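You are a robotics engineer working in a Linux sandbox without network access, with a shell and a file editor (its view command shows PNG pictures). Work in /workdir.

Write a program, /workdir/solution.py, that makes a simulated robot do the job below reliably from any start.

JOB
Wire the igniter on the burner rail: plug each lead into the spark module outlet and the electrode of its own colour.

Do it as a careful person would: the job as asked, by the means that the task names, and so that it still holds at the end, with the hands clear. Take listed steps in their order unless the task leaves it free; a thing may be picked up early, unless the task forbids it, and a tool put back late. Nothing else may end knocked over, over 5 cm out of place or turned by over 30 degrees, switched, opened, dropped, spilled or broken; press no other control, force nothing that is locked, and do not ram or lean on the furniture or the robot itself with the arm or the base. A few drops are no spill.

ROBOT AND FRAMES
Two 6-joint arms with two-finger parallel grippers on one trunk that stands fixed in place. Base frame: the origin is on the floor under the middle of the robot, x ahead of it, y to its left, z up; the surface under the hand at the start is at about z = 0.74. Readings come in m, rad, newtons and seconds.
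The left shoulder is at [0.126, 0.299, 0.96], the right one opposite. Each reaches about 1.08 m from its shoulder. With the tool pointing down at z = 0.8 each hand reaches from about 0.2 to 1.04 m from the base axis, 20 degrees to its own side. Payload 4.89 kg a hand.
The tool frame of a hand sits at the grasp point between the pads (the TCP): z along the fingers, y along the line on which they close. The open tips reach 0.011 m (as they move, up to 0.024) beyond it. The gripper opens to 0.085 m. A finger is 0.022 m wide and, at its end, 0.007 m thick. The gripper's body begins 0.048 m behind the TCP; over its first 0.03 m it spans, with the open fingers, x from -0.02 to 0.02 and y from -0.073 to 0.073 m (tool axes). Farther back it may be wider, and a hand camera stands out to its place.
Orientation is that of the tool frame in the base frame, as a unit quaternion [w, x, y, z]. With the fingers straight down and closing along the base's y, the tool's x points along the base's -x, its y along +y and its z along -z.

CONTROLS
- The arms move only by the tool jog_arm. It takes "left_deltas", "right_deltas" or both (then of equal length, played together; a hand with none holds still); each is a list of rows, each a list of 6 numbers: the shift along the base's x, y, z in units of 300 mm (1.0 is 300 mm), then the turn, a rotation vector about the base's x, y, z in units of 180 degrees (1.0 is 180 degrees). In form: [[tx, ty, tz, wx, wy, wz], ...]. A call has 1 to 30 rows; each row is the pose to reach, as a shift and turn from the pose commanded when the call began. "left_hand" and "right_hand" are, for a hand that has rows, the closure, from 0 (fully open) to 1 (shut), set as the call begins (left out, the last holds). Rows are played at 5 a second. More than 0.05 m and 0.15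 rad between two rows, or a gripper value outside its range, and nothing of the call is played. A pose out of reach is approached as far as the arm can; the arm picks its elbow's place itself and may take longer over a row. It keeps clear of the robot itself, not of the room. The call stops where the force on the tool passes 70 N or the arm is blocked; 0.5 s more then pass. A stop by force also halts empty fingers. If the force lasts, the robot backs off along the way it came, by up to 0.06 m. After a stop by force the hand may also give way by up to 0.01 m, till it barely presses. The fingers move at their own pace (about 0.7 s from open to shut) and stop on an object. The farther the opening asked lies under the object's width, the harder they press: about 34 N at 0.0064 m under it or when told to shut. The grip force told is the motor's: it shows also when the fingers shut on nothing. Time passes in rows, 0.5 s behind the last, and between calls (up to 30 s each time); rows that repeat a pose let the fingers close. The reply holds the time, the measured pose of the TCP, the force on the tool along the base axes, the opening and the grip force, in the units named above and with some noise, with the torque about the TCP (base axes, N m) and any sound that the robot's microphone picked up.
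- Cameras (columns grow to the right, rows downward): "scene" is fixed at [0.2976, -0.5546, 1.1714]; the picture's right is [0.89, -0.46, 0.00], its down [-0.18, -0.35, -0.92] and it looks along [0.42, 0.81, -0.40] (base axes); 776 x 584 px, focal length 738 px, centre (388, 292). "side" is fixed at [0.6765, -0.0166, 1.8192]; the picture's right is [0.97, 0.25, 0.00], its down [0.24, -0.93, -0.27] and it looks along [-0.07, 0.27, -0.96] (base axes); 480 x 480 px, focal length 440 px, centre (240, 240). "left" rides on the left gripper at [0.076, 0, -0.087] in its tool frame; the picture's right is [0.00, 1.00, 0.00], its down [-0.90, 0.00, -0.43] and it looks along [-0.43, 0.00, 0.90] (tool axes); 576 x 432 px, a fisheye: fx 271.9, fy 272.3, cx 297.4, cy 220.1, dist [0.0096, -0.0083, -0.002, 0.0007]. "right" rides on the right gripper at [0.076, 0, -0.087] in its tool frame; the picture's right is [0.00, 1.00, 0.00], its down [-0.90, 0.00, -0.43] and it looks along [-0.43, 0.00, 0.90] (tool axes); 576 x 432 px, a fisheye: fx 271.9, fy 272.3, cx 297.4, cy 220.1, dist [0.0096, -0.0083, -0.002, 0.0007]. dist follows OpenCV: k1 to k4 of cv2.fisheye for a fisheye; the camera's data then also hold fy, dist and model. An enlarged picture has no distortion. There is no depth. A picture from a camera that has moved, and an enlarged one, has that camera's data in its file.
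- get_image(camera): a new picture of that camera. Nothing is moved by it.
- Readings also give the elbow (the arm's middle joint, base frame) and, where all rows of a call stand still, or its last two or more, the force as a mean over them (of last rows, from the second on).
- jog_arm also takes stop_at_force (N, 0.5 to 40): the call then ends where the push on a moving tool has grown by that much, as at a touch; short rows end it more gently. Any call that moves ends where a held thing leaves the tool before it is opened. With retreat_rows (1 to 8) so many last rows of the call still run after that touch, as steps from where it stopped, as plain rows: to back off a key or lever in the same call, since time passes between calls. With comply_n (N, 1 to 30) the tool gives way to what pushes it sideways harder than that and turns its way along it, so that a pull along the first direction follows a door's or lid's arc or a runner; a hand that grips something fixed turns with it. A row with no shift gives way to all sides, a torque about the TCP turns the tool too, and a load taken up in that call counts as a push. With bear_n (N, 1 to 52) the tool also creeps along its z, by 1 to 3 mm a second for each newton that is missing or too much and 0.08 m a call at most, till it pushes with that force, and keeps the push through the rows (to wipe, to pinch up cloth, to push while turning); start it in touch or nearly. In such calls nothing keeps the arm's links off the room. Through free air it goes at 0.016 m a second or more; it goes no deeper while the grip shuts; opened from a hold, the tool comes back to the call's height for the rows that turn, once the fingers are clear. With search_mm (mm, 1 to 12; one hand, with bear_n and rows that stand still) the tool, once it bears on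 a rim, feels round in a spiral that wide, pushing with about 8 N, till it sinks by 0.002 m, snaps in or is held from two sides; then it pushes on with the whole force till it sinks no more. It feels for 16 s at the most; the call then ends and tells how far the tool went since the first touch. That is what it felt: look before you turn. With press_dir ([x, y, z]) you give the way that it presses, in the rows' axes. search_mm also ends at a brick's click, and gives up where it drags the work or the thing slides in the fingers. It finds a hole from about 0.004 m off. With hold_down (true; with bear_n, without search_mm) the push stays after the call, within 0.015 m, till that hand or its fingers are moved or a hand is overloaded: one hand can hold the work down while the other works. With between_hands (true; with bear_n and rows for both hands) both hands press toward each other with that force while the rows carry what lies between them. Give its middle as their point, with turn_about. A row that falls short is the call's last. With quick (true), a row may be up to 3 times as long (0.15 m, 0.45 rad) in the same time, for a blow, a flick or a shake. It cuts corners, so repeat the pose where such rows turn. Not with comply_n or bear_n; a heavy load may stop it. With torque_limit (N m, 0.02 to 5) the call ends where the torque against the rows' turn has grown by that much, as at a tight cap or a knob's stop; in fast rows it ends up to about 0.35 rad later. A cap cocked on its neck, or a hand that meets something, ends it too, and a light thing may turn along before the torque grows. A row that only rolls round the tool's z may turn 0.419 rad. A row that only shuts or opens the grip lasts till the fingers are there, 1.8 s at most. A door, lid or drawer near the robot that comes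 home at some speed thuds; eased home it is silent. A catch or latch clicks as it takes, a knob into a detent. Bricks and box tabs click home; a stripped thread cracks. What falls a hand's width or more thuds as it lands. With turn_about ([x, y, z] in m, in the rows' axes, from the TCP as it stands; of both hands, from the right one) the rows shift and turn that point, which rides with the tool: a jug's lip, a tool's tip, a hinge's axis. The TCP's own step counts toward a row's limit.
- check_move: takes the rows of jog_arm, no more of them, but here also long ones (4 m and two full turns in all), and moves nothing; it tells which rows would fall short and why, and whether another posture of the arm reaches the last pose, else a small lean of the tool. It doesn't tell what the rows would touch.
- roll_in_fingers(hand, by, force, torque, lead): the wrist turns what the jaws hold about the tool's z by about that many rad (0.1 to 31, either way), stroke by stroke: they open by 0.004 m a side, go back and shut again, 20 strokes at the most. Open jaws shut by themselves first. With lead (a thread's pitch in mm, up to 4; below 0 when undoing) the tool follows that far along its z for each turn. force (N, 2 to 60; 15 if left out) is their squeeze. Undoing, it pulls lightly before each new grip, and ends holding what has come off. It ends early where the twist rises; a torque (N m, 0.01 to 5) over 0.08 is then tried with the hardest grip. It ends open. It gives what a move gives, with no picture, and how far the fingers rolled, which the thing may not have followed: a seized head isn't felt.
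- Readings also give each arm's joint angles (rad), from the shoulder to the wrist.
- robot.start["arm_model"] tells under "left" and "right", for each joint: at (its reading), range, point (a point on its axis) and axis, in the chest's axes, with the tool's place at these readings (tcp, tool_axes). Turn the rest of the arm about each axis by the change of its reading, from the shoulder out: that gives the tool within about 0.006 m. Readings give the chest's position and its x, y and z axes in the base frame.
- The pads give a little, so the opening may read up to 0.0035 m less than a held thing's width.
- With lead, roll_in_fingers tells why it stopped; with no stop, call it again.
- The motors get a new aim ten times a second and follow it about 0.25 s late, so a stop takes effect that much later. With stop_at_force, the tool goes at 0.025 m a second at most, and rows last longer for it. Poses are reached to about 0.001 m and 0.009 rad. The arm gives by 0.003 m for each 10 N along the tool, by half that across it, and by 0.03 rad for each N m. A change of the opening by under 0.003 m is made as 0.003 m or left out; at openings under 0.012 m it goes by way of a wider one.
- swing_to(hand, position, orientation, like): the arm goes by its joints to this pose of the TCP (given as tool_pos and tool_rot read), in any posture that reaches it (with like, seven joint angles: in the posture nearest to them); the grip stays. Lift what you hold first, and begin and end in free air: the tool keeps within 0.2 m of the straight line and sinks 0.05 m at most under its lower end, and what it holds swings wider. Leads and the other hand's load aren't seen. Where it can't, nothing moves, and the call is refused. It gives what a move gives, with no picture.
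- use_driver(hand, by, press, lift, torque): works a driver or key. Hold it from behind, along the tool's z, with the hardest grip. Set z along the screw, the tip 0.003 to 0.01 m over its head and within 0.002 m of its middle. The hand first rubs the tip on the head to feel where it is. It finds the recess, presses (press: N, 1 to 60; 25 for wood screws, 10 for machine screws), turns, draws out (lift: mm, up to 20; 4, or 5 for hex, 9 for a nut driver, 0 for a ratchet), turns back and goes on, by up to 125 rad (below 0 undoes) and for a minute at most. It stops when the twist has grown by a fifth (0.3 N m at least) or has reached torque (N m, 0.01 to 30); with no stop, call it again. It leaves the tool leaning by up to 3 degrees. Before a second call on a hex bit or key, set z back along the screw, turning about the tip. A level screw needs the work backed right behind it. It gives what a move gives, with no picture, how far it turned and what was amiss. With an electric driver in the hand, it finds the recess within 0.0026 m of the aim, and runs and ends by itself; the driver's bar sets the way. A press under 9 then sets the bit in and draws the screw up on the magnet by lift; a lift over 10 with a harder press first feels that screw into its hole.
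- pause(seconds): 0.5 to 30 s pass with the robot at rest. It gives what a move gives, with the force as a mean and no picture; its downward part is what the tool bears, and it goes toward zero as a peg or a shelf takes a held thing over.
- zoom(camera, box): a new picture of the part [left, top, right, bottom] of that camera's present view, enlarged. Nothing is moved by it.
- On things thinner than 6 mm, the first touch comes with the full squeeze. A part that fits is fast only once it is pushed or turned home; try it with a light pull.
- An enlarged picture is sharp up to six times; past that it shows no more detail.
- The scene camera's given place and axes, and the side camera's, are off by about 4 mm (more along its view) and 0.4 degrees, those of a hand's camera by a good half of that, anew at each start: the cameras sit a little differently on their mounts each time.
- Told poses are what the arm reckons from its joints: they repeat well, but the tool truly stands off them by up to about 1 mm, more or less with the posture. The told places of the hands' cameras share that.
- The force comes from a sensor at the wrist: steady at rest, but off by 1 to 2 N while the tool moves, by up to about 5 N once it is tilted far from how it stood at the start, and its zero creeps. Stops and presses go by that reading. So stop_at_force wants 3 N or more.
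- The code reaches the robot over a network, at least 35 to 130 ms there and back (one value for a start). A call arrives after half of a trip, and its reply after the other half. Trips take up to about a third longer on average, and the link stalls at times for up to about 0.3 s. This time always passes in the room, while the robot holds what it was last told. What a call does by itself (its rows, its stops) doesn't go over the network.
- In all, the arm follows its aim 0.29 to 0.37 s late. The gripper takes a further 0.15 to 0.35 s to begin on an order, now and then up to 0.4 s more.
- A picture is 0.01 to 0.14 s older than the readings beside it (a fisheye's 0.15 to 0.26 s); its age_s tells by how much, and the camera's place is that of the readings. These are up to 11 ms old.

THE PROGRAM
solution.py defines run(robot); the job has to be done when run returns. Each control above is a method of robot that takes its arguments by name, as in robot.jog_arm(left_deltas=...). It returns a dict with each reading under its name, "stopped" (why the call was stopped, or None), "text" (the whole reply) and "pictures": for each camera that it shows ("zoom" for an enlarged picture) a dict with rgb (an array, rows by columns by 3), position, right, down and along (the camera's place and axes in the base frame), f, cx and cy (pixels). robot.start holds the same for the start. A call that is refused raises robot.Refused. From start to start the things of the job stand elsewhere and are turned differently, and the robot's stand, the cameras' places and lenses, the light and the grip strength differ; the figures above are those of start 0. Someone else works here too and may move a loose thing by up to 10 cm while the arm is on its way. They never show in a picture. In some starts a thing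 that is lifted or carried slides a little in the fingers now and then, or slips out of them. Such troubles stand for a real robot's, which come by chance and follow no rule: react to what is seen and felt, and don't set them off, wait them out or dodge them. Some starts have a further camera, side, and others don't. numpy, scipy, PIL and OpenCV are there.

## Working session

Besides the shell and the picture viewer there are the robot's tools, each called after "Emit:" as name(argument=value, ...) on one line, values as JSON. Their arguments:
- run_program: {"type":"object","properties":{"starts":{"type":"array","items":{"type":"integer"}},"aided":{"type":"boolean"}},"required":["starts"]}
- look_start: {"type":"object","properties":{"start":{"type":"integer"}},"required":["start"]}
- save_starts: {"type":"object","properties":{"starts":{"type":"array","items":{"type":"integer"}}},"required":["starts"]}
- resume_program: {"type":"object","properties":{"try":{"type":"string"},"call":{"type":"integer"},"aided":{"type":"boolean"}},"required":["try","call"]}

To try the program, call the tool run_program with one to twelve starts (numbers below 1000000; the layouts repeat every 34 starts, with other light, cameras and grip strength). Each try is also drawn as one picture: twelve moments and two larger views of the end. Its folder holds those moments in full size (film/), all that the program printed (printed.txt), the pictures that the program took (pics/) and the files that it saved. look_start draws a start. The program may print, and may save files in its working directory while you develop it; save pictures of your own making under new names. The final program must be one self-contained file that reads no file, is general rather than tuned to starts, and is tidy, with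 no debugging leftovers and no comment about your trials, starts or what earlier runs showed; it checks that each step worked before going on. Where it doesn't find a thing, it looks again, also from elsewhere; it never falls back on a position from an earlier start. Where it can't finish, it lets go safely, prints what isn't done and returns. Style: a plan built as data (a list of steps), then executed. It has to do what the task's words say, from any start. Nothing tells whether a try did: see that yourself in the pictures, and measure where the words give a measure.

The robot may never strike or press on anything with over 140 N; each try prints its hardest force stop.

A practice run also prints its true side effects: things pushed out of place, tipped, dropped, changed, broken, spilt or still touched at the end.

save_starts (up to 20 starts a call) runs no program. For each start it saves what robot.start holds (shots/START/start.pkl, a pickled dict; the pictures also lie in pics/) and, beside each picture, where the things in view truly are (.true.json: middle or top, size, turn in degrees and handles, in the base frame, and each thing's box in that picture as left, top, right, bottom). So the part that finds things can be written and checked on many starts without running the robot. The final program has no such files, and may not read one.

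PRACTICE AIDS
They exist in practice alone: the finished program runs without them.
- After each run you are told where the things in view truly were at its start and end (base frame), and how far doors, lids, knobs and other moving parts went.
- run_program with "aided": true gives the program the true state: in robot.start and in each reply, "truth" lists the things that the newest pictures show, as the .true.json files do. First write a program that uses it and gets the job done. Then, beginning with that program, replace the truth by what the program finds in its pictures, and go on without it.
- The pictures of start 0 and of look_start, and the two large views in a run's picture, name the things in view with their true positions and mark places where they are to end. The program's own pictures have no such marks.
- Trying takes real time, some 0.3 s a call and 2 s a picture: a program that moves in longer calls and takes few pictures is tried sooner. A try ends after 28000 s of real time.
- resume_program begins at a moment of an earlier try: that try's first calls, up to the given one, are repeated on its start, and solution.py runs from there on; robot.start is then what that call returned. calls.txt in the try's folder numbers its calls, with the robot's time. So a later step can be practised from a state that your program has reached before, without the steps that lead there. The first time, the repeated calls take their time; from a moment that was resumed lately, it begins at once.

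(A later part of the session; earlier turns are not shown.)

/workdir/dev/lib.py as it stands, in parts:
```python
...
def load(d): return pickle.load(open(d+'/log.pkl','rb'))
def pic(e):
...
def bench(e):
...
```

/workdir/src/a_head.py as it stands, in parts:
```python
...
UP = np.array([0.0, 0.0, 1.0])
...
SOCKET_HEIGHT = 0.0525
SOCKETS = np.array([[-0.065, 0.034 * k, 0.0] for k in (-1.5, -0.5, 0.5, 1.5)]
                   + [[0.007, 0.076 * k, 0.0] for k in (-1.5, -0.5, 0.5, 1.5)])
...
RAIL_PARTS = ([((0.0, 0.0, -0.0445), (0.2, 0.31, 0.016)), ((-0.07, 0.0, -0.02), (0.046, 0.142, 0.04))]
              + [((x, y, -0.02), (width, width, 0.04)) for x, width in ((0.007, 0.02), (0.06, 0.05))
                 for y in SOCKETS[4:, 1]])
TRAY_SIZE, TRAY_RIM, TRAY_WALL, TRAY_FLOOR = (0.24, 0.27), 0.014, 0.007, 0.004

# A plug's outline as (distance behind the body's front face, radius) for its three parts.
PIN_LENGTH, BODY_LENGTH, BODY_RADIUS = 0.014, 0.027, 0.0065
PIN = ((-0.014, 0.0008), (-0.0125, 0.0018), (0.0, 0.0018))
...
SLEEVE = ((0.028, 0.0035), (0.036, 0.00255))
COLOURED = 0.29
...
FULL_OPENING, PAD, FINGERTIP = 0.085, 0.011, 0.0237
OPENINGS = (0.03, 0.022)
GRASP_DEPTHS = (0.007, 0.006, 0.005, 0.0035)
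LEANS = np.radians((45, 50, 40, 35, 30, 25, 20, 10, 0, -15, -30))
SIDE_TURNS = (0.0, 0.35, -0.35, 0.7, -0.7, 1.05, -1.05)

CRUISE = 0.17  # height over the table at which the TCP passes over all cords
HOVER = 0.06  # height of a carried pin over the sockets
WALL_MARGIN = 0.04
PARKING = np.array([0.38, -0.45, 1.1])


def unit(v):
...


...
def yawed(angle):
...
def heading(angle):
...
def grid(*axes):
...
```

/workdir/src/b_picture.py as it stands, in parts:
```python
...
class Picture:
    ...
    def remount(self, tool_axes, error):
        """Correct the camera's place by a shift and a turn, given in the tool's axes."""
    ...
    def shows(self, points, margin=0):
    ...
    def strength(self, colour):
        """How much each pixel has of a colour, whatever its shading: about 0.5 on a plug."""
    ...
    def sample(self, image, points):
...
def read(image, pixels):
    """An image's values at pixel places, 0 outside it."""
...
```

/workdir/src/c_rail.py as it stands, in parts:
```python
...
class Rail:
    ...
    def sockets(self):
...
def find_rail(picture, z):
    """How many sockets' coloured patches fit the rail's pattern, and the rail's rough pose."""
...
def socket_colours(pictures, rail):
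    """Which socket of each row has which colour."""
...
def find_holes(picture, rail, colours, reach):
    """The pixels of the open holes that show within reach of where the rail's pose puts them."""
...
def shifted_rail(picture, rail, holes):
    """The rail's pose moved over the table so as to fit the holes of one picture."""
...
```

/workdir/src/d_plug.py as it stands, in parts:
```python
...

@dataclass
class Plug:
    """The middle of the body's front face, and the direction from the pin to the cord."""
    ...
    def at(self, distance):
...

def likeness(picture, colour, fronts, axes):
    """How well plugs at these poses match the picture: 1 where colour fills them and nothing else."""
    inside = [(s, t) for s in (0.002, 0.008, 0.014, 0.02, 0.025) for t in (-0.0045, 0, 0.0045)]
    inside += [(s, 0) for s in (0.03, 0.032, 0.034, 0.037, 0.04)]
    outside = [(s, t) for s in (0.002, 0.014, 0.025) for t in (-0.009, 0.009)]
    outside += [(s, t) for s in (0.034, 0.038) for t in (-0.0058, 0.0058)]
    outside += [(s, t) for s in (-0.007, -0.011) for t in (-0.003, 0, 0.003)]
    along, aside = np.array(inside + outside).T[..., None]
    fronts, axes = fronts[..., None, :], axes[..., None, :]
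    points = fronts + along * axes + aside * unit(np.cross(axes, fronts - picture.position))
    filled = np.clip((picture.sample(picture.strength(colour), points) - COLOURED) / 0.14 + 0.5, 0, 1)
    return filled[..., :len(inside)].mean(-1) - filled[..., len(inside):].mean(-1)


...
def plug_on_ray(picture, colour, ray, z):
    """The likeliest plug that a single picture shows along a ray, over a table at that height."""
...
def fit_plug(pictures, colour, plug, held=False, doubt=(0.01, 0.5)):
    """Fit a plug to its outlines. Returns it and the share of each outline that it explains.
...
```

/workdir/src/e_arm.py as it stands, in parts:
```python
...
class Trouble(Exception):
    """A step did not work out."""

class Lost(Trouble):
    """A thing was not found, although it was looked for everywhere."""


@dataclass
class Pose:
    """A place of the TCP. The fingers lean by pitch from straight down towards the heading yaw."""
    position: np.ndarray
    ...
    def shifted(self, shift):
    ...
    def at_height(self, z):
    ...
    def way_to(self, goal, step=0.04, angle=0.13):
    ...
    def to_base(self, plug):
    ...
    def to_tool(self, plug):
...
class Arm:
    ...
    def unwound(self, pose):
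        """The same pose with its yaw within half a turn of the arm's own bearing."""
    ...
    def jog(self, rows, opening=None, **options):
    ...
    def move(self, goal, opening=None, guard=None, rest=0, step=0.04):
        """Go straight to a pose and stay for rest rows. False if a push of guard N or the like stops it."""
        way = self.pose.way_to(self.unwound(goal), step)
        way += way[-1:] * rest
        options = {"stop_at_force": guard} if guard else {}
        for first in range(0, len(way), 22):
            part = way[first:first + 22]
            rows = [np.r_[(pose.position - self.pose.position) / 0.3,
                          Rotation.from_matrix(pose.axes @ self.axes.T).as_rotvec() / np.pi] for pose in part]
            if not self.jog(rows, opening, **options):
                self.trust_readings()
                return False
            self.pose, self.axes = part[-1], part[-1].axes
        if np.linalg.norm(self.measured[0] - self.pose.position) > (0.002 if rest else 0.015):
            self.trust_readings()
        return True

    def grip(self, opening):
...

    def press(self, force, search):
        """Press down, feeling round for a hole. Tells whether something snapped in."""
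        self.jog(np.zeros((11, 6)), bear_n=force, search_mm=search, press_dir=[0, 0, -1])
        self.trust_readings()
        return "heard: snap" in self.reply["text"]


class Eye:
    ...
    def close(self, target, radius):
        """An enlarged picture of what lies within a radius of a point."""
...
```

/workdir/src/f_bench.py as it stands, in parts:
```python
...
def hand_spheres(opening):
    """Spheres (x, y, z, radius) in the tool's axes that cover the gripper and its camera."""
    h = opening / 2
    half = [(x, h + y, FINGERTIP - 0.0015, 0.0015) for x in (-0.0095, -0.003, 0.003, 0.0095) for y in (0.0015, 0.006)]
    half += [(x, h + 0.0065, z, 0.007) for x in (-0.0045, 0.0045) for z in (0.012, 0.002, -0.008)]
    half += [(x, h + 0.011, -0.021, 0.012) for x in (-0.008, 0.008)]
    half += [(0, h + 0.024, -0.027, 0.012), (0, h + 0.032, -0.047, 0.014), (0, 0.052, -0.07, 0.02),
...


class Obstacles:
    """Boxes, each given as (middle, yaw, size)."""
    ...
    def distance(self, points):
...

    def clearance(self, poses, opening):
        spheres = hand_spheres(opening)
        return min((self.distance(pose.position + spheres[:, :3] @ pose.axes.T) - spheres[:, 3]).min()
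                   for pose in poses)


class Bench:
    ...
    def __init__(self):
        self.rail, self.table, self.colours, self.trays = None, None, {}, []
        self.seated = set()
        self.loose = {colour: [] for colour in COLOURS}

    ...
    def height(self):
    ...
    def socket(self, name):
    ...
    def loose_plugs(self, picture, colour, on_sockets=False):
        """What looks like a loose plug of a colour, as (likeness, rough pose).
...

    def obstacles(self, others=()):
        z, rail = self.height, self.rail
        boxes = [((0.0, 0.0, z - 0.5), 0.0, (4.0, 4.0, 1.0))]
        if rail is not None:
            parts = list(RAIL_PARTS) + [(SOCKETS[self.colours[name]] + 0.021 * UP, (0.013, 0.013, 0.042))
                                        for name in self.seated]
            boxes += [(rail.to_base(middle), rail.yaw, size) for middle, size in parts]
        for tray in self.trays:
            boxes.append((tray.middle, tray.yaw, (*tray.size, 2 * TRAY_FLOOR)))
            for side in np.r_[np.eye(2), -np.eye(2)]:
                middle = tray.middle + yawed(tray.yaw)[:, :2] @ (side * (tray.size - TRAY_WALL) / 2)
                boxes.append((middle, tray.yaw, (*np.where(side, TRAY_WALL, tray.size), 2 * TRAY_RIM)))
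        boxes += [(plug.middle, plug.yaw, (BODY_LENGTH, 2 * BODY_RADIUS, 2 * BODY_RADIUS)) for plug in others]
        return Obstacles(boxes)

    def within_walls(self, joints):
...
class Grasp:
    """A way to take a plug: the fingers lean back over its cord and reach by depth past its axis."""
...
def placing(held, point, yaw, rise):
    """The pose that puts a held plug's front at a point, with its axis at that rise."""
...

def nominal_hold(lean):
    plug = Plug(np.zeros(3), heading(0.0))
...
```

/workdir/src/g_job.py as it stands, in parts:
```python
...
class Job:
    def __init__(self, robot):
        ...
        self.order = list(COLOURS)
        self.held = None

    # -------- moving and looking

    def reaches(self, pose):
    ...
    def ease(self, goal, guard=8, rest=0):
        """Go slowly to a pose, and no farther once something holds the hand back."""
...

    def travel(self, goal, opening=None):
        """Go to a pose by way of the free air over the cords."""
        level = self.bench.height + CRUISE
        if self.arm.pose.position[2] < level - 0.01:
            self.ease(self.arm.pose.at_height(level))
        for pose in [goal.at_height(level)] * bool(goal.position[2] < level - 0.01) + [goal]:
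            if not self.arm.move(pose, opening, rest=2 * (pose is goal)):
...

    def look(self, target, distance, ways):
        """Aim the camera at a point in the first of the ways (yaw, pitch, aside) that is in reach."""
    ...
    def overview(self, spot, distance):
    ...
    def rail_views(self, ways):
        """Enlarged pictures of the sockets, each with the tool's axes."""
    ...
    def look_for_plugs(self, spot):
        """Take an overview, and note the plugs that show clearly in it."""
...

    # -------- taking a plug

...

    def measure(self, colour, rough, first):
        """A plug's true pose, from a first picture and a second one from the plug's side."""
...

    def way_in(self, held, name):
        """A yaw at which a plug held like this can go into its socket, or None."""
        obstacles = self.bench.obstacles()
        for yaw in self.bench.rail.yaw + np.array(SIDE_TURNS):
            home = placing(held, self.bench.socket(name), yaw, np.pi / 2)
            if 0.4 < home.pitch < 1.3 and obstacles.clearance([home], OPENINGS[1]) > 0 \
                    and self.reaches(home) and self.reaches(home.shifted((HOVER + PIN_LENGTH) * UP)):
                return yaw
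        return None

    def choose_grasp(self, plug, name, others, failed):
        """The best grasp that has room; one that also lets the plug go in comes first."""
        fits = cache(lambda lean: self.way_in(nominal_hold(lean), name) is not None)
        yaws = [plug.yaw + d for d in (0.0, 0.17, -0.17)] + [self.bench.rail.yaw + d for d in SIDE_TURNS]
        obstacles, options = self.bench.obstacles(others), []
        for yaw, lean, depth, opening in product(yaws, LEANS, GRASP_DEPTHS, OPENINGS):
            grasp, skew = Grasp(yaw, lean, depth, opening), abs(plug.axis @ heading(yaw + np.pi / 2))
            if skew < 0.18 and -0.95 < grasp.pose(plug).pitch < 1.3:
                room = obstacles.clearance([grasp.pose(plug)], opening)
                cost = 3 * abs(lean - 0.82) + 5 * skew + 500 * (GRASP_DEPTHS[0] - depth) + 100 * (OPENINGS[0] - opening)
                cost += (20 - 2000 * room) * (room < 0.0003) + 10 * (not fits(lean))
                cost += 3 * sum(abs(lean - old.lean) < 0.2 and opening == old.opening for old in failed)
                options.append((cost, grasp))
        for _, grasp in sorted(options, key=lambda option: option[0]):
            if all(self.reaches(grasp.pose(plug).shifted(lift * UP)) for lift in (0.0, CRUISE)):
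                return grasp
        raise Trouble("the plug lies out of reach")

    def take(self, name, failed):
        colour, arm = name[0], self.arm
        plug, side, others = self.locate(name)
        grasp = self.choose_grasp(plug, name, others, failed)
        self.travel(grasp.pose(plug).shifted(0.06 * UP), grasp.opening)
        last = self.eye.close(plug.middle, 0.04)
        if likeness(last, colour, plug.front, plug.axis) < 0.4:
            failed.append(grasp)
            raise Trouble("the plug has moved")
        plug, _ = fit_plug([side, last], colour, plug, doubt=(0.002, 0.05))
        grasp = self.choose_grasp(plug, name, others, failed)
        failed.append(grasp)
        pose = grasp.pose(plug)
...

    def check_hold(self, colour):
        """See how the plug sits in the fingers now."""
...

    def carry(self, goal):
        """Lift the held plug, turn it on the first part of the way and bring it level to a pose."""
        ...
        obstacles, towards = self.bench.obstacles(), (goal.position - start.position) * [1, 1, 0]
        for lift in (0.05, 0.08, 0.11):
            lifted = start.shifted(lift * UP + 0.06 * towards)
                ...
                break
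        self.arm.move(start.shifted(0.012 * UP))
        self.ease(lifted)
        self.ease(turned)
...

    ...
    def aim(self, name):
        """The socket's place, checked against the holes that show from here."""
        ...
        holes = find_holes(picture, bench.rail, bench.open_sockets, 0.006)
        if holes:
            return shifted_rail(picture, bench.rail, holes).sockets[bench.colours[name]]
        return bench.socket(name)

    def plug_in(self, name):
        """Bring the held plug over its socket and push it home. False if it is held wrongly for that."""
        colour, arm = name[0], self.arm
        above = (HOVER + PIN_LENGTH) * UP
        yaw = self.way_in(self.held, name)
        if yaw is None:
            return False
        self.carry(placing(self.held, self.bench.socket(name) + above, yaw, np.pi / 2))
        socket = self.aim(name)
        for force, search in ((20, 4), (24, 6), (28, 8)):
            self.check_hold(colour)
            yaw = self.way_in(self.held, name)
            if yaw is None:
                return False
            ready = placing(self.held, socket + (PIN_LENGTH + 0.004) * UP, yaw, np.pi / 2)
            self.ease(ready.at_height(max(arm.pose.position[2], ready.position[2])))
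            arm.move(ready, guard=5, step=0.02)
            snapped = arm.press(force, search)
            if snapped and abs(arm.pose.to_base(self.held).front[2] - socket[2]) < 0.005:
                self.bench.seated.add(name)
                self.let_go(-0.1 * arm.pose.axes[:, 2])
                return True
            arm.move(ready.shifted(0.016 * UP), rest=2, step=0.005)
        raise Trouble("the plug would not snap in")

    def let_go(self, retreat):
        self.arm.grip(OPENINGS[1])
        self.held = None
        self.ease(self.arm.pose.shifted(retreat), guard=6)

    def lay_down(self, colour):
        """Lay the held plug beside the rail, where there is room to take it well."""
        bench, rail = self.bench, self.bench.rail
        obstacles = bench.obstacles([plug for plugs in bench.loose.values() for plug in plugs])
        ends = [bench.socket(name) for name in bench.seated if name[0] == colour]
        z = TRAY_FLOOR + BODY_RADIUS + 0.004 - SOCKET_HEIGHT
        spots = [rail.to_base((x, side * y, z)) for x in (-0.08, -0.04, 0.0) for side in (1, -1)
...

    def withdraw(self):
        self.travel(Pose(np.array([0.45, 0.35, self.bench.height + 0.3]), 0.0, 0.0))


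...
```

View /workdir/m1.png

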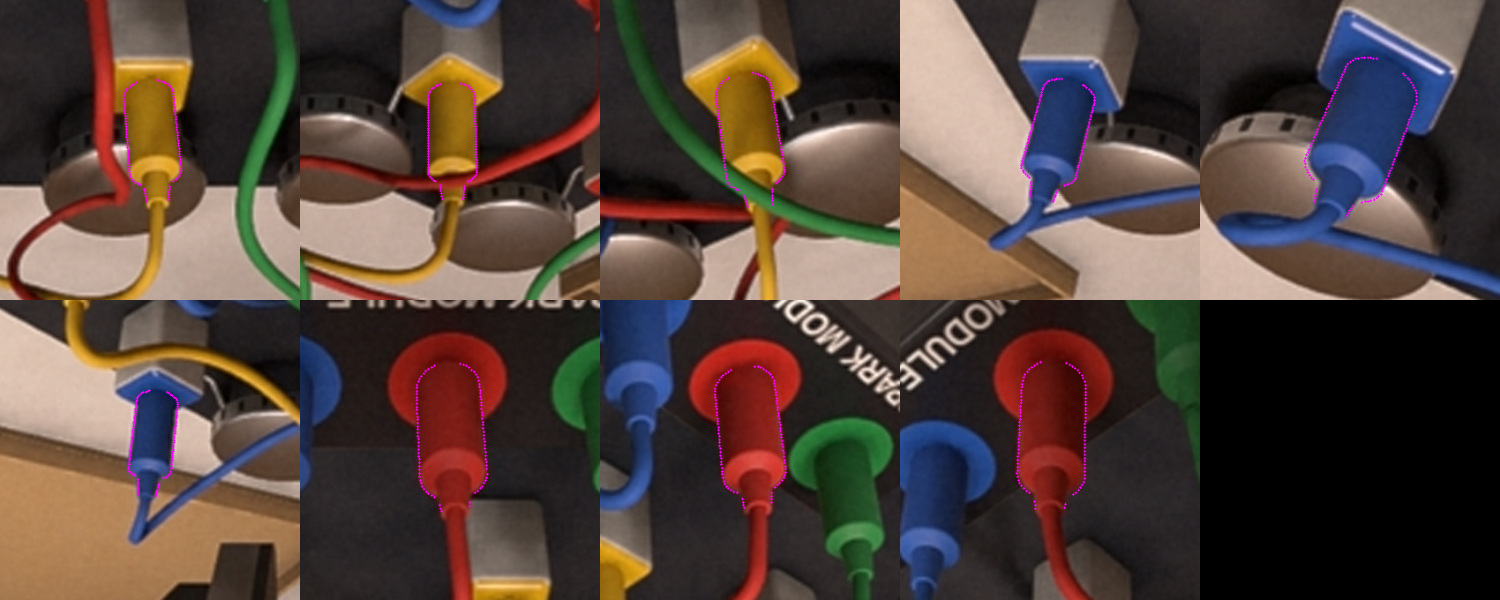

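```bash
cd /workdir; cat > dev/t_insp2.py <<'E'
exec(open('/workdir/dev/lib.py').read())
def filled(p,c,plug,pts):
    along,aside=np.array(pts).T[...,None]
    P=plug.front+along*plug.axis+aside*unit(np.cross(plug.axis,plug.front-p.position))
    return np.clip((p.sample(p.strength(c),P)-COLOURED)/0.14+0.5,0,1).mean()
for s in (0,2,11,27):
    L=load('/workdir/runs/010_start%d'%s); b=bench(L[-1])
    R=[i for i,e in enumerate(L) if e['tag'].startswith('rail_views')]
    for idx in (R[1:4],R[4:7]):
        P=[pic(L[i]) for i in idx]
        for p,i in zip(P,idx):
            if i<10: p.remount(L[i]['tool'][1],L[-1]['error'])
        print(s,idx,'body',[round(np.mean([filled(p,n[0],Plug(b.socket(n),UP),[(a,t) for a in (0.018,0.022,0.026) for t in (-0.004,0,0.004)]) for p in P]),2).item() for n in b.colours])
        if idx[0]>10:
          for lift in (0,0.003,0.006):
            print('      raised by',lift,[round(np.mean([filled(p,n[0],Plug(b.socket(n)-lift*UP,UP),[(0.033,t) for t in (-0.005,0.005)]) for p in P]),2).item() for n in b.colours])
    out=[]
    for i,e in enumerate(L):
        if e['pic'].get('model')=='fisheye' and i>5:
            p=pic(e)
            if p.shows(b.rail.sockets,20).all() and np.linalg.norm(b.rail.origin[:2]-p.position[:2])<0.25:
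                v,r=find_rail(p,b.rail.origin[2]); out.append((len(e['seated']),round(float(v),1),None if r is None else round(1000*np.linalg.norm(r.sockets-b.rail.sockets,axis=1).max())))
    print('   find_rail',out)
E
python dev/t_insp2.py
```

```text
0 [2, 3, 4] body [0.1899999976158142, 0.33000001311302185, 0.17000000178813934, 0.33000001311302185, 0.33000001311302185, 0.11999999731779099, 0.33000001311302185, 0.15000000596046448]
0 [56, 57, 58] body [1.0, 1.0, 1.0, 1.0, 1.0, 1.0, 1.0, 1.0]
      raised by 0 [0.0, 0.0, 0.05999999865889549, 0.0, 0.0, 0.0, 0.0, 0.0]
      raised by 0.003 [0.8799999952316284, 0.4699999988079071, 0.5600000023841858, 0.2199999988079071, 0.0, 0.0, 0.0, 0.07999999821186066]
      raised by 0.006 [1.0, 1.0, 1.0, 1.0, 1.0, 1.0, 0.9300000071525574, 1.0]
   find_rail [(1, 6.8, 3), (5, 4.5, 4)]
2 [3, 4, 5] body [0.2199999988079071, 0.33000001311302185, 0.15000000596046448, 0.33000001311302185, 0.33000001311302185, 0.18000000715255737, 0.33000001311302185, 0.07999999821186066]
2 [128, 129, 130] body [1.0, 0.0, 1.0, 1.0, 1.0, 1.0, 1.0, 1.0]
      raised by 0 [0.0, 0.0, 0.0, 0.0, 0.0, 0.18000000715255737, 0.0, 0.0]
      raised by 0.003 [0.8600000143051147, 0.0, 0.9100000262260437, 0.4000000059604645, 0.0, 0.17000000178813934, 0.0, 0.009999999776482582]
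      raised by 0.006 [1.0, 0.0, 1.0, 1.0, 0.9399999976158142, 0.9900000095367432, 0.800000011920929, 1.0]
   find_rail [(0, 8.0, 1), (1, 7.7, 1), (1, 5.5, 1), (1, 6.7, 1), (1, 5.5, 1), (1, 7.5, 1), (4, 3.8, 3), (5, 4.6, 5), (6, 3.5, 6), (7, 5.8, 7), (7, 4.7, 4), (7, 5.4, 3)]
11 [2, 3, 4] body [0.20999999344348907, 0.33000001311302185, 0.1599999964237213, 0.33000001311302185, 0.33000001311302185, 0.14000000059604645, 0.33000001311302185, 0.12999999523162842]
11 [76, 77, 78] body [1.0, 1.0, 1.0, 1.0, 1.0, 0.0, 1.0, 0.7300000190734863]
      raised by 0 [0.0, 0.0, 0.0, 0.0, 0.0, 0.0, 0.0, 0.0]
      raised by 0.003 [0.8299999833106995, 0.7599999904632568, 0.9200000166893005, 0.5099999904632568, 0.019999999552965164, 0.0, 0.0, 0.05999999865889549]
      raised by 0.006 [1.0, 1.0, 1.0, 1.0, 1.0, 0.0, 1.0, 0.6700000166893005]
   find_rail [(1, 7.1, 2), (5, 5.0, 7), (7, 5.4, 5), (7, 5.4, 5), (7, 4.1, 252), (7, 5.2, 4), (7, 4.0, 7), (7, 4.1, 8), (7, 4.8, 8), (7, 4.9, 9), (7, 4.6, 10), (7, 4.2, 7), (7, 4.0, 250), (7, 4.7, 9), (7, 4.7, 10), (7, 4.2, 8)]
27 [3, 4, 5] body [0.1899999976158142, 0.33000001311302185, 0.11999999731779099, 0.33000001311302185, 0.33000001311302185, 0.1599999964237213, 0.33000001311302185, 0.09000000357627869]
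27 [64, 65, 66] body [1.0, 1.0, 1.0, 1.0, 1.0, 1.0, 1.0, 0.9100000262260437]
      raised by 0 [0.0, 0.0, 0.0, 0.0, 0.0, 0.019999999552965164, 0.0, 0.0]
      raised by 0.003 [0.8600000143051147, 0.4399999976158142, 0.47999998927116394, 0.27000001072883606, 0.0, 0.17000000178813934, 0.0, 0.0]
      raised by 0.006 [1.0, 1.0, 1.0, 0.9800000190734863, 1.0, 0.8299999833106995, 0.9599999785423279, 0.5799999833106995]
   find_rail [(1, 7.0, 2), (5, 5.1, 3), (7, 4.2, 5)]
```

```bash
cd /workdir; cp -r src dev/src_010; grep -c "holes \[\]" runs/010_start*/dbg.txt; python - <<'E'
import re
def sub(f,a,b):
    s=open(f).read(); assert s.count(a)==1,(f,a,s.count(a)); open(f,'w').write(s.replace(a,b))
# constants
sub('src/a_head.py','TRAY_SIZE, TRAY_RIM, TRAY_WALL, TRAY_FLOOR = (0.24, 0.27), 0.014, 0.007, 0.004','TRAY_SIZE, TRAY_RIM, TRAY_WALL, TRAY_FLOOR = (0.24, 0.27), 0.014, 0.004, 0.004')
sub('src/a_head.py','PIN_LENGTH, BODY_LENGTH, BODY_RADIUS = 0.014, 0.027, 0.0065','PIN_LENGTH, BODY_LENGTH, BODY_RADIUS, CORD_RADIUS = 0.014, 0.027, 0.0065, 0.0018')
sub('src/a_head.py','''OPENINGS = (0.03, 0.022)
''','''WIDE, OPENINGS = 0.045, (0.03, 0.022)
''')
sub('src/a_head.py','''WALL_MARGIN = 0.04
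''','''WALL_MARGIN = 0.04
CORD_REACH = 0.26  # farthest that a plug is laid from its lead's other end
ATTEMPTS, TIME_LIMIT = 7, 2400.0
''')
# plug finding
sub('src/d_plug.py','''def likeness(picture, colour, fronts, axes):''','''def filled(picture, colour, fronts, axes, places):
    """The share of places (along the axis, aside of it) on plugs at these poses that have the colour."""
    along, aside = np.array(list(places)).T[..., None]
    fronts, axes = fronts[..., None, :], axes[..., None, :]
    points = fronts + along * axes + aside * unit(np.cross(axes, fronts - picture.position))
    return np.clip((picture.sample(picture.strength(colour), points) - COLOURED) / 0.14 + 0.5, 0, 1).mean(-1)


def likeness(picture, colour, fronts, axes):''')
sub('src/d_plug.py','''    along, aside = np.array(inside + outside).T[..., None]
    fronts, axes = fronts[..., None, :], axes[..., None, :]
    points = fronts + along * axes + aside * unit(np.cross(axes, fronts - picture.position))
    filled = np.clip((picture.sample(picture.strength(colour), points) - COLOURED) / 0.14 + 0.5, 0, 1)
    return filled[..., :len(inside)].mean(-1) - filled[..., len(inside):].mean(-1)
''','''    return filled(picture, colour, fronts, axes, inside) - filled(picture, colour, fronts, axes, outside)


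def height_in_socket(pictures, colour, socket):
    """How far over its seat a plug stands in slanting views of a socket, or None if there is no plug."""
    def share(heights, asides):
        return np.mean([filled(picture, colour, socket, UP, product(heights, asides)) for picture in pictures])

    if share((0.018, 0.022, 0.026), (-0.004, 0.0, 0.004)) < 0.5:
        return None
    return next((lift for lift in (0.0, 0.004, 0.008) if share([0.033 + lift], (-0.005, 0.005)) < 0.5), 0.012)
''')
s=open('src/d_plug.py').read().rstrip('\n')
s+='''


def trace_cord(pictures, colour, plug, z):
    """Points along a plug's cord, from the sleeve on, for as far as two pictures show it over height z."""
    points, way = [plug.at(SLEEVE[-1][0])], plug.axis
    bends = grid(*[np.linspace(-0.6, 0.6, 11)] * 3).reshape(-1, 3)
    while len(points) < 20:
        ways = unit(way + bends)
        probes = points[-1] + ways[:, None] * np.array([[0.003], [0.006], [0.009]])
        seen = np.min([p.sample(p.strength(colour), probes).mean(1) for p in pictures], axis=0)
        best = np.argmax(seen + 0.3 * ways @ way - (probes[:, 1, 2] < z))
        if seen[best] < 0.6 * COLOURED:
            break
        points.append(probes[best, 1])
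        way = ways[best]
    return np.array(points)
'''
open('src/d_plug.py','w').write(s)
# arm
sub('src/e_arm.py','''class Lost(Trouble):
    """A thing was not found, although it was looked for everywhere."""
''','''class Lost(Trouble):
    """A thing was not found, although it was looked for everywhere."""


class Misfit(Trouble):
    """Things at the rail are not as they were thought to be."""
''')
sub('src/e_arm.py','''        way = self.pose.way_to(self.unwound(goal), step)
        way += way[-1:] * rest
        options = {"stop_at_force": guard} if guard else {}
        for first in range(0, len(way), 22):
            part = way[first:first + 22]
''','''        way = self.pose.way_to(self.unwound(goal), step)
        way += way[-1:] * rest
        options = {"stop_at_force": guard} if guard else {}
        # The force reading drifts as the tool tilts, so a guarded tilt is made in short calls.
        count = 4 if guard and abs(goal.pitch - self.pose.pitch) > 0.5 else 22
        for first in range(0, len(way), count):
            part = way[first:first + count]
''')
sub('src/e_arm.py','''    def press(self, force, search):
        """Press down, feeling round for a hole. Tells whether something snapped in."""
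        self.jog(np.zeros((11, 6)), bear_n=force, search_mm=search, press_dir=[0, 0, -1])
''','''    def press(self, force, **options):
        """Press straight down. Tells whether something snapped in."""
        self.jog(np.zeros((11, 6)), bear_n=force, press_dir=[0, 0, -1], **options)
''')
# bench
sub('src/f_bench.py','''        self.seated = set()
''','''        self.seated, self.standing = set(), {}
''')
sub('src/f_bench.py','''    def obstacles(self, others=()):
        z, rail = self.height, self.rail
        boxes = [((0.0, 0.0, z - 0.5), 0.0, (4.0, 4.0, 1.0))]
        if rail is not None:
            parts = list(RAIL_PARTS) + [(SOCKETS[self.colours[name]] + 0.021 * UP, (0.013, 0.013, 0.042))
                                        for name in self.seated]
            boxes += [(rail.to_base(middle), rail.yaw, size) for middle, size in parts]
        for tray in self.trays:
            boxes.append((tray.middle, tray.yaw, (*tray.size, 2 * TRAY_FLOOR)))
            for side in np.r_[np.eye(2), -np.eye(2)]:
                middle = tray.middle + yawed(tray.yaw)[:, :2] @ (side * (tray.size - TRAY_WALL) / 2)
                boxes.append((middle, tray.yaw, (*np.where(side, TRAY_WALL, tray.size), 2 * TRAY_RIM)))
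        boxes += [(plug.middle, plug.yaw, (BODY_LENGTH, 2 * BODY_RADIUS, 2 * BODY_RADIUS)) for plug in others]
        return Obstacles(boxes)
''','''    def obstacles(self, others=(), floors=True):
        """The rail with its plugs, the trays' rims and other plugs; with floors, also what these lie on."""
        parts = RAIL_PARTS + [(SOCKETS[self.colours[name]] + 0.021 * UP, (0.013, 0.013, 0.042)) for name in self.seated]
        boxes = [(self.rail.to_base(middle), self.rail.yaw, size) for middle, size in parts]
        for tray, side in product(self.trays, np.r_[np.eye(2), -np.eye(2)]):
            middle = tray.middle + yawed(tray.yaw)[:, :2] @ (side * (tray.size - TRAY_WALL) / 2)
            boxes.append((middle, tray.yaw, (*np.where(side, TRAY_WALL, tray.size) + 0.005, 2 * TRAY_RIM)))
        boxes += [(plug.middle, plug.yaw, (BODY_LENGTH, 2 * BODY_RADIUS, 2 * BODY_RADIUS)) for plug in others]
        if floors:
            boxes.append(((0.0, 0.0, self.height - 0.5), 0.0, (4.0, 4.0, 1.0)))
            boxes += [(tray.middle, tray.yaw, (*tray.size, 2 * TRAY_FLOOR)) for tray in self.trays]
        return Obstacles(boxes)
''')
sub('src/f_bench.py','''    def clearance(self, poses, opening):
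        spheres = hand_spheres(opening)
        return min((self.distance(pose.position + spheres[:, :3] @ pose.axes.T) - spheres[:, 3]).min()
                   for pose in poses)
''','''    def clearance(self, poses, opening):
        spheres = hand_spheres(opening)
        return min((self.distance(pose.position + spheres[:, :3] @ pose.axes.T) - spheres[:, 3]).min()
                   for pose in poses)
''')
sub('src/f_bench.py','''    """Spheres (x, y, z, radius) in the tool's axes that cover the gripper and its camera."""
    h = opening / 2
    half = [(x, h + y, FINGERTIP - 0.0015, 0.0015) for x in (-0.0095, -0.003, 0.003, 0.0095) for y in (0.0015, 0.006)]
''','''    """Spheres (x, y, z, radius) in the tool's axes that cover the gripper, its camera and its tips' way as they shut."""
    h = opening / 2
    half = [(x, y, FINGERTIP - 0.0015, 0.0015) for x in (-0.0095, -0.003, 0.003, 0.0095)
            for y in np.arange(h + 0.006, BODY_RADIUS, -0.0045)]
''')
sub('src/f_bench.py','''def nominal_hold(lean):''','''def bite(held):
    """How far the pads reach past the axis of a held plug."""
    across = unit(np.cross(held.axis, (0.0, -1.0, 0.0)))
    return abs(across[0]) * PAD + across[2] * FINGERTIP - across @ held.front


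def nominal_hold(lean):''')
E
python - <<'E'
exec(open('/workdir/dev/lib.py').read())
for l in (-0.5,0,0.5,0.8): print(l,bite(nominal_hold(l)),nominal_hold(l))
E
```

```text
runs/010_start0/dbg.txt:1
runs/010_start11/dbg.txt:0
runs/010_start2/dbg.txt:2
runs/010_start27/dbg.txt:2
-0.5 0.006000000000000005 Plug(front=array([0.01163378, 0.        , 0.0165168 ]), axis=array([-0.87758256,  0.        ,  0.47942554]))
0 0.005999999999999998 Plug(front=array([0.015 , 0.    , 0.0177]), axis=array([-1.,  0.,  0.]))
0.5 0.006000000000000005 Plug(front=array([0.01233021, 0.        , 0.02960839]), axis=array([-0.87758256,  0.        , -0.47942554]))
0.8 0.005999999999999998 Plug(front=array([0.00676977, 0.        , 0.03338449]), axis=array([-0.69670671,  0.        , -0.71735609]))
```

```bash
cd /workdir; python - <<'E'
def sub(f,a,b):
    s=open(f).read(); assert s.count(a)==1,(f,a,s.count(a)); open(f,'w').write(s.replace(a,b))
f='src/f_bench.py'
sub(f,'''            boxes.append(((0.0, 0.0, self.height - 0.5), 0.0, (4.0, 4.0, 1.0)))
            boxes += [(tray.middle, tray.yaw, (*tray.size, 2 * TRAY_FLOOR)) for tray in self.trays]
''','''            boxes.append(((0.0, 0.0, self.height - 0.5 - TOUCH), 0.0, (4.0, 4.0, 1.0)))
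            boxes += [(tray.middle - TOUCH * UP, tray.yaw, (*tray.size, 2 * TRAY_FLOOR)) for tray in self.trays]
''')
sub('src/a_head.py','''WALL_MARGIN = 0.04
''','''TOUCH = 0.001  # how far into a floor the fingertips may aim, as they stop at a touch
WALL_MARGIN = 0.04
''')
sub('src/a_head.py','''GRASP_DEPTHS = (0.007, 0.006, 0.005, 0.0035)
''','''GRASP_DEPTHS = (0.007, 0.006, 0.005, 0.0035)
LIGHT_BITE, FIRM_BITE = 0.0025, 0.004  # least depth of a grasp for carrying, and for pushing home
''')
sub('src/a_head.py','WIDE, OPENINGS = 0.045,','WIDE, OPENINGS = 0.04,')
f='src/g_job.py'
s=open(f).read()
s=s.replace('''        self.held = None

    # -------- moving''','''        self.held, self.source, self.tried = None, None, []

    # -------- moving''')
s=s.replace('''    def travel(self, goal, opening=None):
        """Go to a pose by way of the free air over the cords."""
        level = self.bench.height + CRUISE
        if self.arm.pose.position[2] < level - 0.01:
            self.ease(self.arm.pose.at_height(level))
        for pose''','''    def rise(self):
        """Go up into the free air over the cords. Returns its height."""
        level = self.bench.height + CRUISE
        if self.arm.pose.position[2] < level - 0.01:
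            self.ease(self.arm.pose.at_height(level))
        return level

    def travel(self, goal, opening=None):
        level = self.rise()
        for pose''')
a=s.index('    # -------- taking a plug'); b=s.index('    def measure(')
s=s[:a]+'''    def review(self):
        """See whether the rail still stands where it did, and what is in its sockets."""
        bench = self.bench
        picture = self.overview(bench.rail.origin, 0.4)
        votes, rail = find_rail(picture, bench.rail.origin[2])
        if votes > 3.5 and socket_colours([picture], rail) == bench.colours \\
                and np.linalg.norm(rail.sockets - bench.rail.sockets, axis=1).max() > 0.014:
            bench.rail = rail
        pictures = [picture for picture, _ in self.rail_views([(0.7, 0.6), (-0.7, 0.6), (0.0, 0.6)])]
        for picture in pictures:
            holes = find_holes(picture, bench.rail, bench.open_sockets, 0.012)
            if len(holes) > 1:
                bench.rail = shifted_rail(picture, bench.rail, holes)
        lifts = {name: height_in_socket(pictures, name[0], bench.socket(name)) for name in bench.colours}
        bench.seated = {name for name in bench.seated if lifts[name] == 0}
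        bench.standing = {name: Plug(bench.socket(name) + lifts[name] * UP, UP)
                          for name in bench.open_sockets if lifts[name] is not None}

    # -------- taking a plug

    def tried_at(self, point):
        """The grasps that were already tried near a point for the present socket."""
        return [grasp for place, grasp in self.tried if np.linalg.norm(place - point) < 0.02]

    def locate(self, name):
        """Find the loose plug nearest to a socket. Returns it, a picture from its side and the other plugs."""
        bench, colour, socket = self.bench, name[0], self.bench.socket(name)

        def rank(found):
            score, plug = found
            return 4 * max(0.9 - score, 0) + np.linalg.norm(plug.middle - socket) + 0.1 * len(self.tried_at(plug.middle))

        spots = sorted((plug.middle - socket for plug in bench.loose[colour]), key=np.linalg.norm)[:1]
        spots = [socket + spot * min(1, 0.33 / np.linalg.norm(spot)) for spot in spots]
        spots += [bench.rail.to_base((x, y, -0.04)) for x in (-0.07, 0.1) for y in (0.0, 0.28, -0.28)]
        for lenient, spot in product((False, True), spots):
            with suppress(Trouble):
                picture, plugs = self.look_for_plugs(spot)
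                for _, rough in sorted(bench.loose_plugs(picture, colour, on_sockets=lenient), key=rank)[:3]:
                    first = self.eye.close(rough.middle, 0.05)
                    score, plug = plug_on_ray(first, colour, unit(rough.middle - first.position), bench.height)
                    plug, (share,) = fit_plug([first], colour, plug)
                    if score + share > (1.15 if lenient else 1.55):
                        others = [other for other in plugs if np.linalg.norm(other.middle - rough.middle) > 0.005]
                        bench.loose[colour] = [other for other in bench.loose[colour] if other in others]
                        return *self.measure(colour, plug, first), others
        raise Lost("no loose plug of this colour was found")

'''+s[b:]
a=s.index('    def way_in('); b=s.index('    def check_hold(')
s=s[:a]+'''    def way_in(self, held, name):
        """A yaw at which a plug held like this can be pushed into its socket, or None."""
        obstacles = self.bench.obstacles()
        for yaw in self.bench.rail.yaw + np.array(SIDE_TURNS):
            home = placing(held, self.bench.socket(name), yaw, np.pi / 2)
            if bite(held) > FIRM_BITE and 0.4 < home.pitch < 1.3 and obstacles.clearance([home], OPENINGS[1]) > 0 \\
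                    and self.reaches(home) and self.reaches(home.shifted((HOVER + PIN_LENGTH) * UP)):
                return yaw
        return None

    def choose_grasp(self, plug, name, others):
        """The best grasp that has room, or None; one that also lets the plug go in comes first."""
        fits = cache(lambda lean: self.way_in(nominal_hold(lean), name) is not None)
        yaws = [plug.yaw + d for d in (0.0, 0.17, -0.17)] + [self.bench.rail.yaw + d for d in SIDE_TURNS]
        obstacles, failed, options = self.bench.obstacles(others), self.tried_at(plug.middle), []
        for yaw, lean, depth, opening in product(yaws, LEANS, GRASP_DEPTHS, OPENINGS):
            grasp, skew = Grasp(yaw, lean, depth, opening), abs(plug.axis @ heading(yaw + np.pi / 2))
            pose = grasp.pose(plug)
            if skew < 0.18 and -0.95 < pose.pitch < 1.3 and (room := obstacles.clearance([pose], opening)) > 0:
                cost = 3 * abs(lean - 0.82) + 5 * skew + 500 * (GRASP_DEPTHS[0] - depth) + 100 * (OPENINGS[0] - opening)
                cost += 10 * (depth < FIRM_BITE or not fits(lean)) + 0.8 * (room < TOUCH)
                cost += 3 * sum(abs(lean - old.lean) < 0.2 and opening == old.opening for old in failed)
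                options.append((cost, grasp))
        for _, grasp in sorted(options, key=lambda option: option[0]):
            if all(self.reaches(grasp.pose(plug).shifted(lift * UP)) for lift in (0.0, CRUISE)):
                return grasp
        return None

    def take(self, name):
        """Take a plug for a socket. False if it could only be taken by its cord."""
        colour = name[0]
        if name in self.bench.standing:
            plug, side, others = self.bench.standing.pop(name), None, []
        else:
            plug, side, others = self.locate(name)
        grasp = self.choose_grasp(plug, name, others)
        if grasp is None or len(self.tried_at(plug.middle)) > 2:
            self.take_cord(colour, plug, others)
            return False
        self.travel(grasp.pose(plug).shifted(0.06 * UP), grasp.opening)
        if side is not None:
            last = self.eye.close(plug.middle, 0.04)
            if likeness(last, colour, plug.front, plug.axis) < 0.4:
                self.tried.append((plug.middle, grasp))
                raise Trouble("the plug has moved")
            plug, _ = fit_plug([side, last], colour, plug, doubt=(0.002, 0.05))
            grasp = self.choose_grasp(plug, name, others) or grasp
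        self.pinch(plug, grasp, 2 * BODY_RADIUS)
        return True

    def take_cord(self, colour, plug, others):
        """Take the cord of a plug that the fingers cannot get at, at the first place that has room."""
        pictures, middle = [], plug.at(0.06)
        for aside in (-0.5, 0.5):
            self.look(middle, 0.28, product((plug.yaw, plug.yaw + np.pi, 0.0), (-0.1, 0.2), [aside]))
            pictures.append(self.eye.close(middle, 0.1))
        points = trace_cord(pictures, colour, plug, self.bench.height)
        obstacles = self.bench.obstacles(others + [plug], floors=False)
        for point, way in zip(points[2:], unit(points[4:] - points[:-4])):
            yaw = np.arctan2(way[1], way[0])
            piece = Plug(point - (PAD + 0.004) * heading(yaw), heading(yaw))
            grasp = Grasp(yaw, 0.0, min(0.008, point[2] - self.bench.height + TOUCH), OPENINGS[1])
            pose = grasp.pose(piece)
            if abs(way[2]) < 0.85 and not any(old.depth > 0 == old.lean for old in self.tried_at(piece.middle)) \\
                    and obstacles.clearance([pose], grasp.opening) > 0.002 and self.reaches(pose):
                self.travel(pose.shifted(0.06 * UP), grasp.opening)
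                self.pinch(piece, grasp, 2 * CORD_RADIUS)
                self.held.front = self.held.at(-0.04)
                return
        raise Trouble("the fingers can get neither at the plug nor at its cord")

    def pinch(self, plug, grasp, width):
        """Come down on a thing of that width, shut the fingers on it and lift it a little."""
        arm, pose = self.arm, grasp.pose(plug)
        self.tried.append((plug.middle, grasp))
        arm.move(pose.shifted(0.05 * UP), grasp.opening)
        arm.move(pose, guard=4, step=0.01)
        if bite(arm.pose.to_tool(plug)) < min(LIGHT_BITE, width / 2 - 0.004):
            raise Trouble("the fingers met something above the plug")
        arm.grip(0.0)
        if abs((gap := arm.gap) - width) > 0.0015:
            arm.grip(grasp.opening)
            raise Trouble(f"the fingers shut to {gap:.4f} m, not to {width} m")
        self.held, self.source = arm.pose.to_tool(plug), arm.pose
        arm.move(arm.pose.shifted((PIN_LENGTH + 0.002) * UP))

'''+s[b:]
s=s.replace('''        self.arm.move(start.shifted(0.012 * UP))
        self.ease(lifted)''','''        self.ease(lifted)''').replace('for lift in (0.05, 0.08, 0.11):','for lift in (0.035, 0.065, 0.095):')
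a=s.index('        if holes:\n'); b=s.index('    def withdraw(')
s=s[:a]+'''        if holes:
            return shifted_rail(picture, bench.rail, holes).sockets[bench.colours[name]]
        if len(socket_colours([picture], bench.rail).items() & bench.colours.items()) < 2:
            raise Misfit("the socket is not where it was")
        return bench.socket(name)

    def plug_in(self, name):
        """Bring the held plug over its socket and push it home. False if it is held wrongly for that."""
        colour, arm = name[0], self.arm
        yaw = self.way_in(self.held, name)
        if yaw is None:
            return False
        self.carry(placing(self.held, self.bench.socket(name) + (HOVER + PIN_LENGTH) * UP, yaw, np.pi / 2))
        socket = self.aim(name)
        for search in (4, 8):
            self.check_hold(colour)
            yaw = self.way_in(self.held, name)
            if yaw is None:
                return False
            ready = placing(self.held, socket + (PIN_LENGTH + 0.004) * UP, yaw, np.pi / 2)
            self.ease(ready.at_height(max(arm.pose.position[2], ready.position[2])))
            arm.move(ready, guard=5, step=0.02)
            snapped = arm.press(25, search_mm=search)
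            if not snapped and arm.gap > BODY_RADIUS and arm.pose.position[2] < ready.position[2] - 0.009:
                snapped = arm.press(34)
            if snapped:
                self.bench.seated.add(name)
                self.let_go(OPENINGS[1], -0.1 * arm.pose.axes[:, 2])
                return True
            arm.move(ready.shifted(0.016 * UP), rest=2, step=0.005)
            if arm.gap < BODY_RADIUS:
                break
        raise Misfit("the plug would not snap in")

    # -------- putting right

    def let_go(self, opening, retreat):
        self.arm.grip(opening)
        self.held = None
        self.ease(self.arm.pose.shifted(retreat), guard=6)

    def resting_pose(self, colour):
        """Where to lay the held plug, its cord towards the lead's other end, to have most room to take it well."""
        bench, options = self.bench, []
        ends = [bench.socket(name) for name in bench.seated if name[0] == colour]
        end = ends[0] if ends else self.source.position + 0.15 * heading(self.source.yaw)
        leads = [Plug(plug.at(s), plug.axis) for plugs in bench.loose.values() for plug in plugs
                 for s in np.arange(0, 0.16, 0.03)]
        obstacles, floors = bench.obstacles(leads, floors=False), bench.obstacles()
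        z = TRAY_FLOOR + BODY_RADIUS - SOCKET_HEIGHT
        for spot in bench.rail.to_base(grid(np.arange(-0.1, 0.21, 0.02), np.arange(-0.4, 0.41, 0.02), [z]).reshape(-1, 3)):
            x, y, _ = end - spot
            yaw = np.arctan2(y, x)
            room = obstacles.distance(spot + np.outer((-0.02, 0.0, 0.02, 0.04), heading(yaw))).min() - 0.015
            if 0.12 < np.hypot(x, y) < CORD_REACH and room > 0:
                again = [placing(nominal_hold(LEANS[0]), spot, yaw + swing, 0.0) for swing in (0.0, -0.35, 0.35)]
                room = min(room, obstacles.clearance(again, OPENINGS[0]), 0.015)
                cost = 10 * np.linalg.norm(spot - self.arm.pose.position) - 500 * room + 3 * len(self.tried_at(spot))
                options.append((cost, placing(self.held, spot, yaw, 0.0), again[0]))
        for _, pose, again in sorted(options, key=lambda option: option[0]):
            if floors.clearance([pose.shifted(0.004 * UP)], WIDE) > 0 and self.reaches(pose) and self.reaches(again):
                return pose
        raise Trouble("there is no room to lay the plug down")

    def lay_down(self, colour):
        """Lay the held plug at a good place, else back where it was, else right under the hand."""
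        arm, opening = self.arm, OPENINGS[0]
        try:
            self.ease(self.resting_pose(colour).at_height(self.rise()))
            opening = WIDE
        except Trouble:
            with suppress(Trouble):
                self.ease(self.source.at_height(arm.pose.position[2]))
        arm.move(arm.pose.at_height(self.bench.height + 0.01), guard=4, step=0.02)
        self.bench.loose[colour] = [arm.pose.to_base(self.held)]
        self.let_go(opening, 0.05 * UP)

    def recover(self, colour):
        """Get the hand empty and free after something has gone wrong."""
        if self.held is not None and self.arm.gap > CORD_RADIUS:
            self.lay_down(colour)
        elif self.held is not None:
            self.bench.loose[colour] = [self.arm.pose.to_base(self.held)]
            self.let_go(OPENINGS[0], 0.01 * UP)

    def connect(self, colour, row):
        name, self.tried = (colour, row), []
        for _ in range(ATTEMPTS):
            if name in self.bench.seated or self.arm.reply["clock"] > TIME_LIMIT:
                return
            try:
                if not (self.take(name) and self.plug_in(name)):
                    self.lay_down(colour)
            except Trouble as trouble:
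                print(f"{colour} {row}: {trouble}")
                if isinstance(trouble, Lost):
                    return
                with suppress(Trouble):
                    self.recover(colour)
                    if isinstance(trouble, Misfit):
                        self.review()

    def wire(self, number, row):
        self.connect(self.order[number], row)

    def mend(self):
        """See that every plug stands right down in its socket, and plug in again what does not."""
        for _ in range(3):
            self.review()
            if not self.bench.open_sockets:
                return
            for name in sorted(self.bench.open_sockets, reverse=True):
                self.connect(*name)

'''+s[b:]
open(f,'w').write(s)
sub('src/d_plug.py','''@dataclass
class Plug:''','''@dataclass(eq=False)
class Plug:''')
E
sed -n '/def carry/,/def aim/p' src/g_job.py
```

```text
    def carry(self, goal):
        """Lift the held plug, turn it on the first part of the way and bring it level to a pose."""
        start, goal = self.arm.pose, self.arm.unwound(goal)
        obstacles, towards = self.bench.obstacles(), (goal.position - start.position) * [1, 1, 0]
        for lift in (0.035, 0.065, 0.095):
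            lifted = start.shifted(lift * UP + 0.06 * towards)
            turned = goal.shifted(-0.7 * towards).at_height(max(goal.position[2] + 0.01, lifted.position[2]))
            if obstacles.clearance(lifted.way_to(turned, 0.01), 2 * BODY_RADIUS) > 0.02:
                break
        self.ease(lifted)
        self.ease(turned)
        self.ease(goal, rest=2)

    # -------- plugging in

    def aim(self, name):
```

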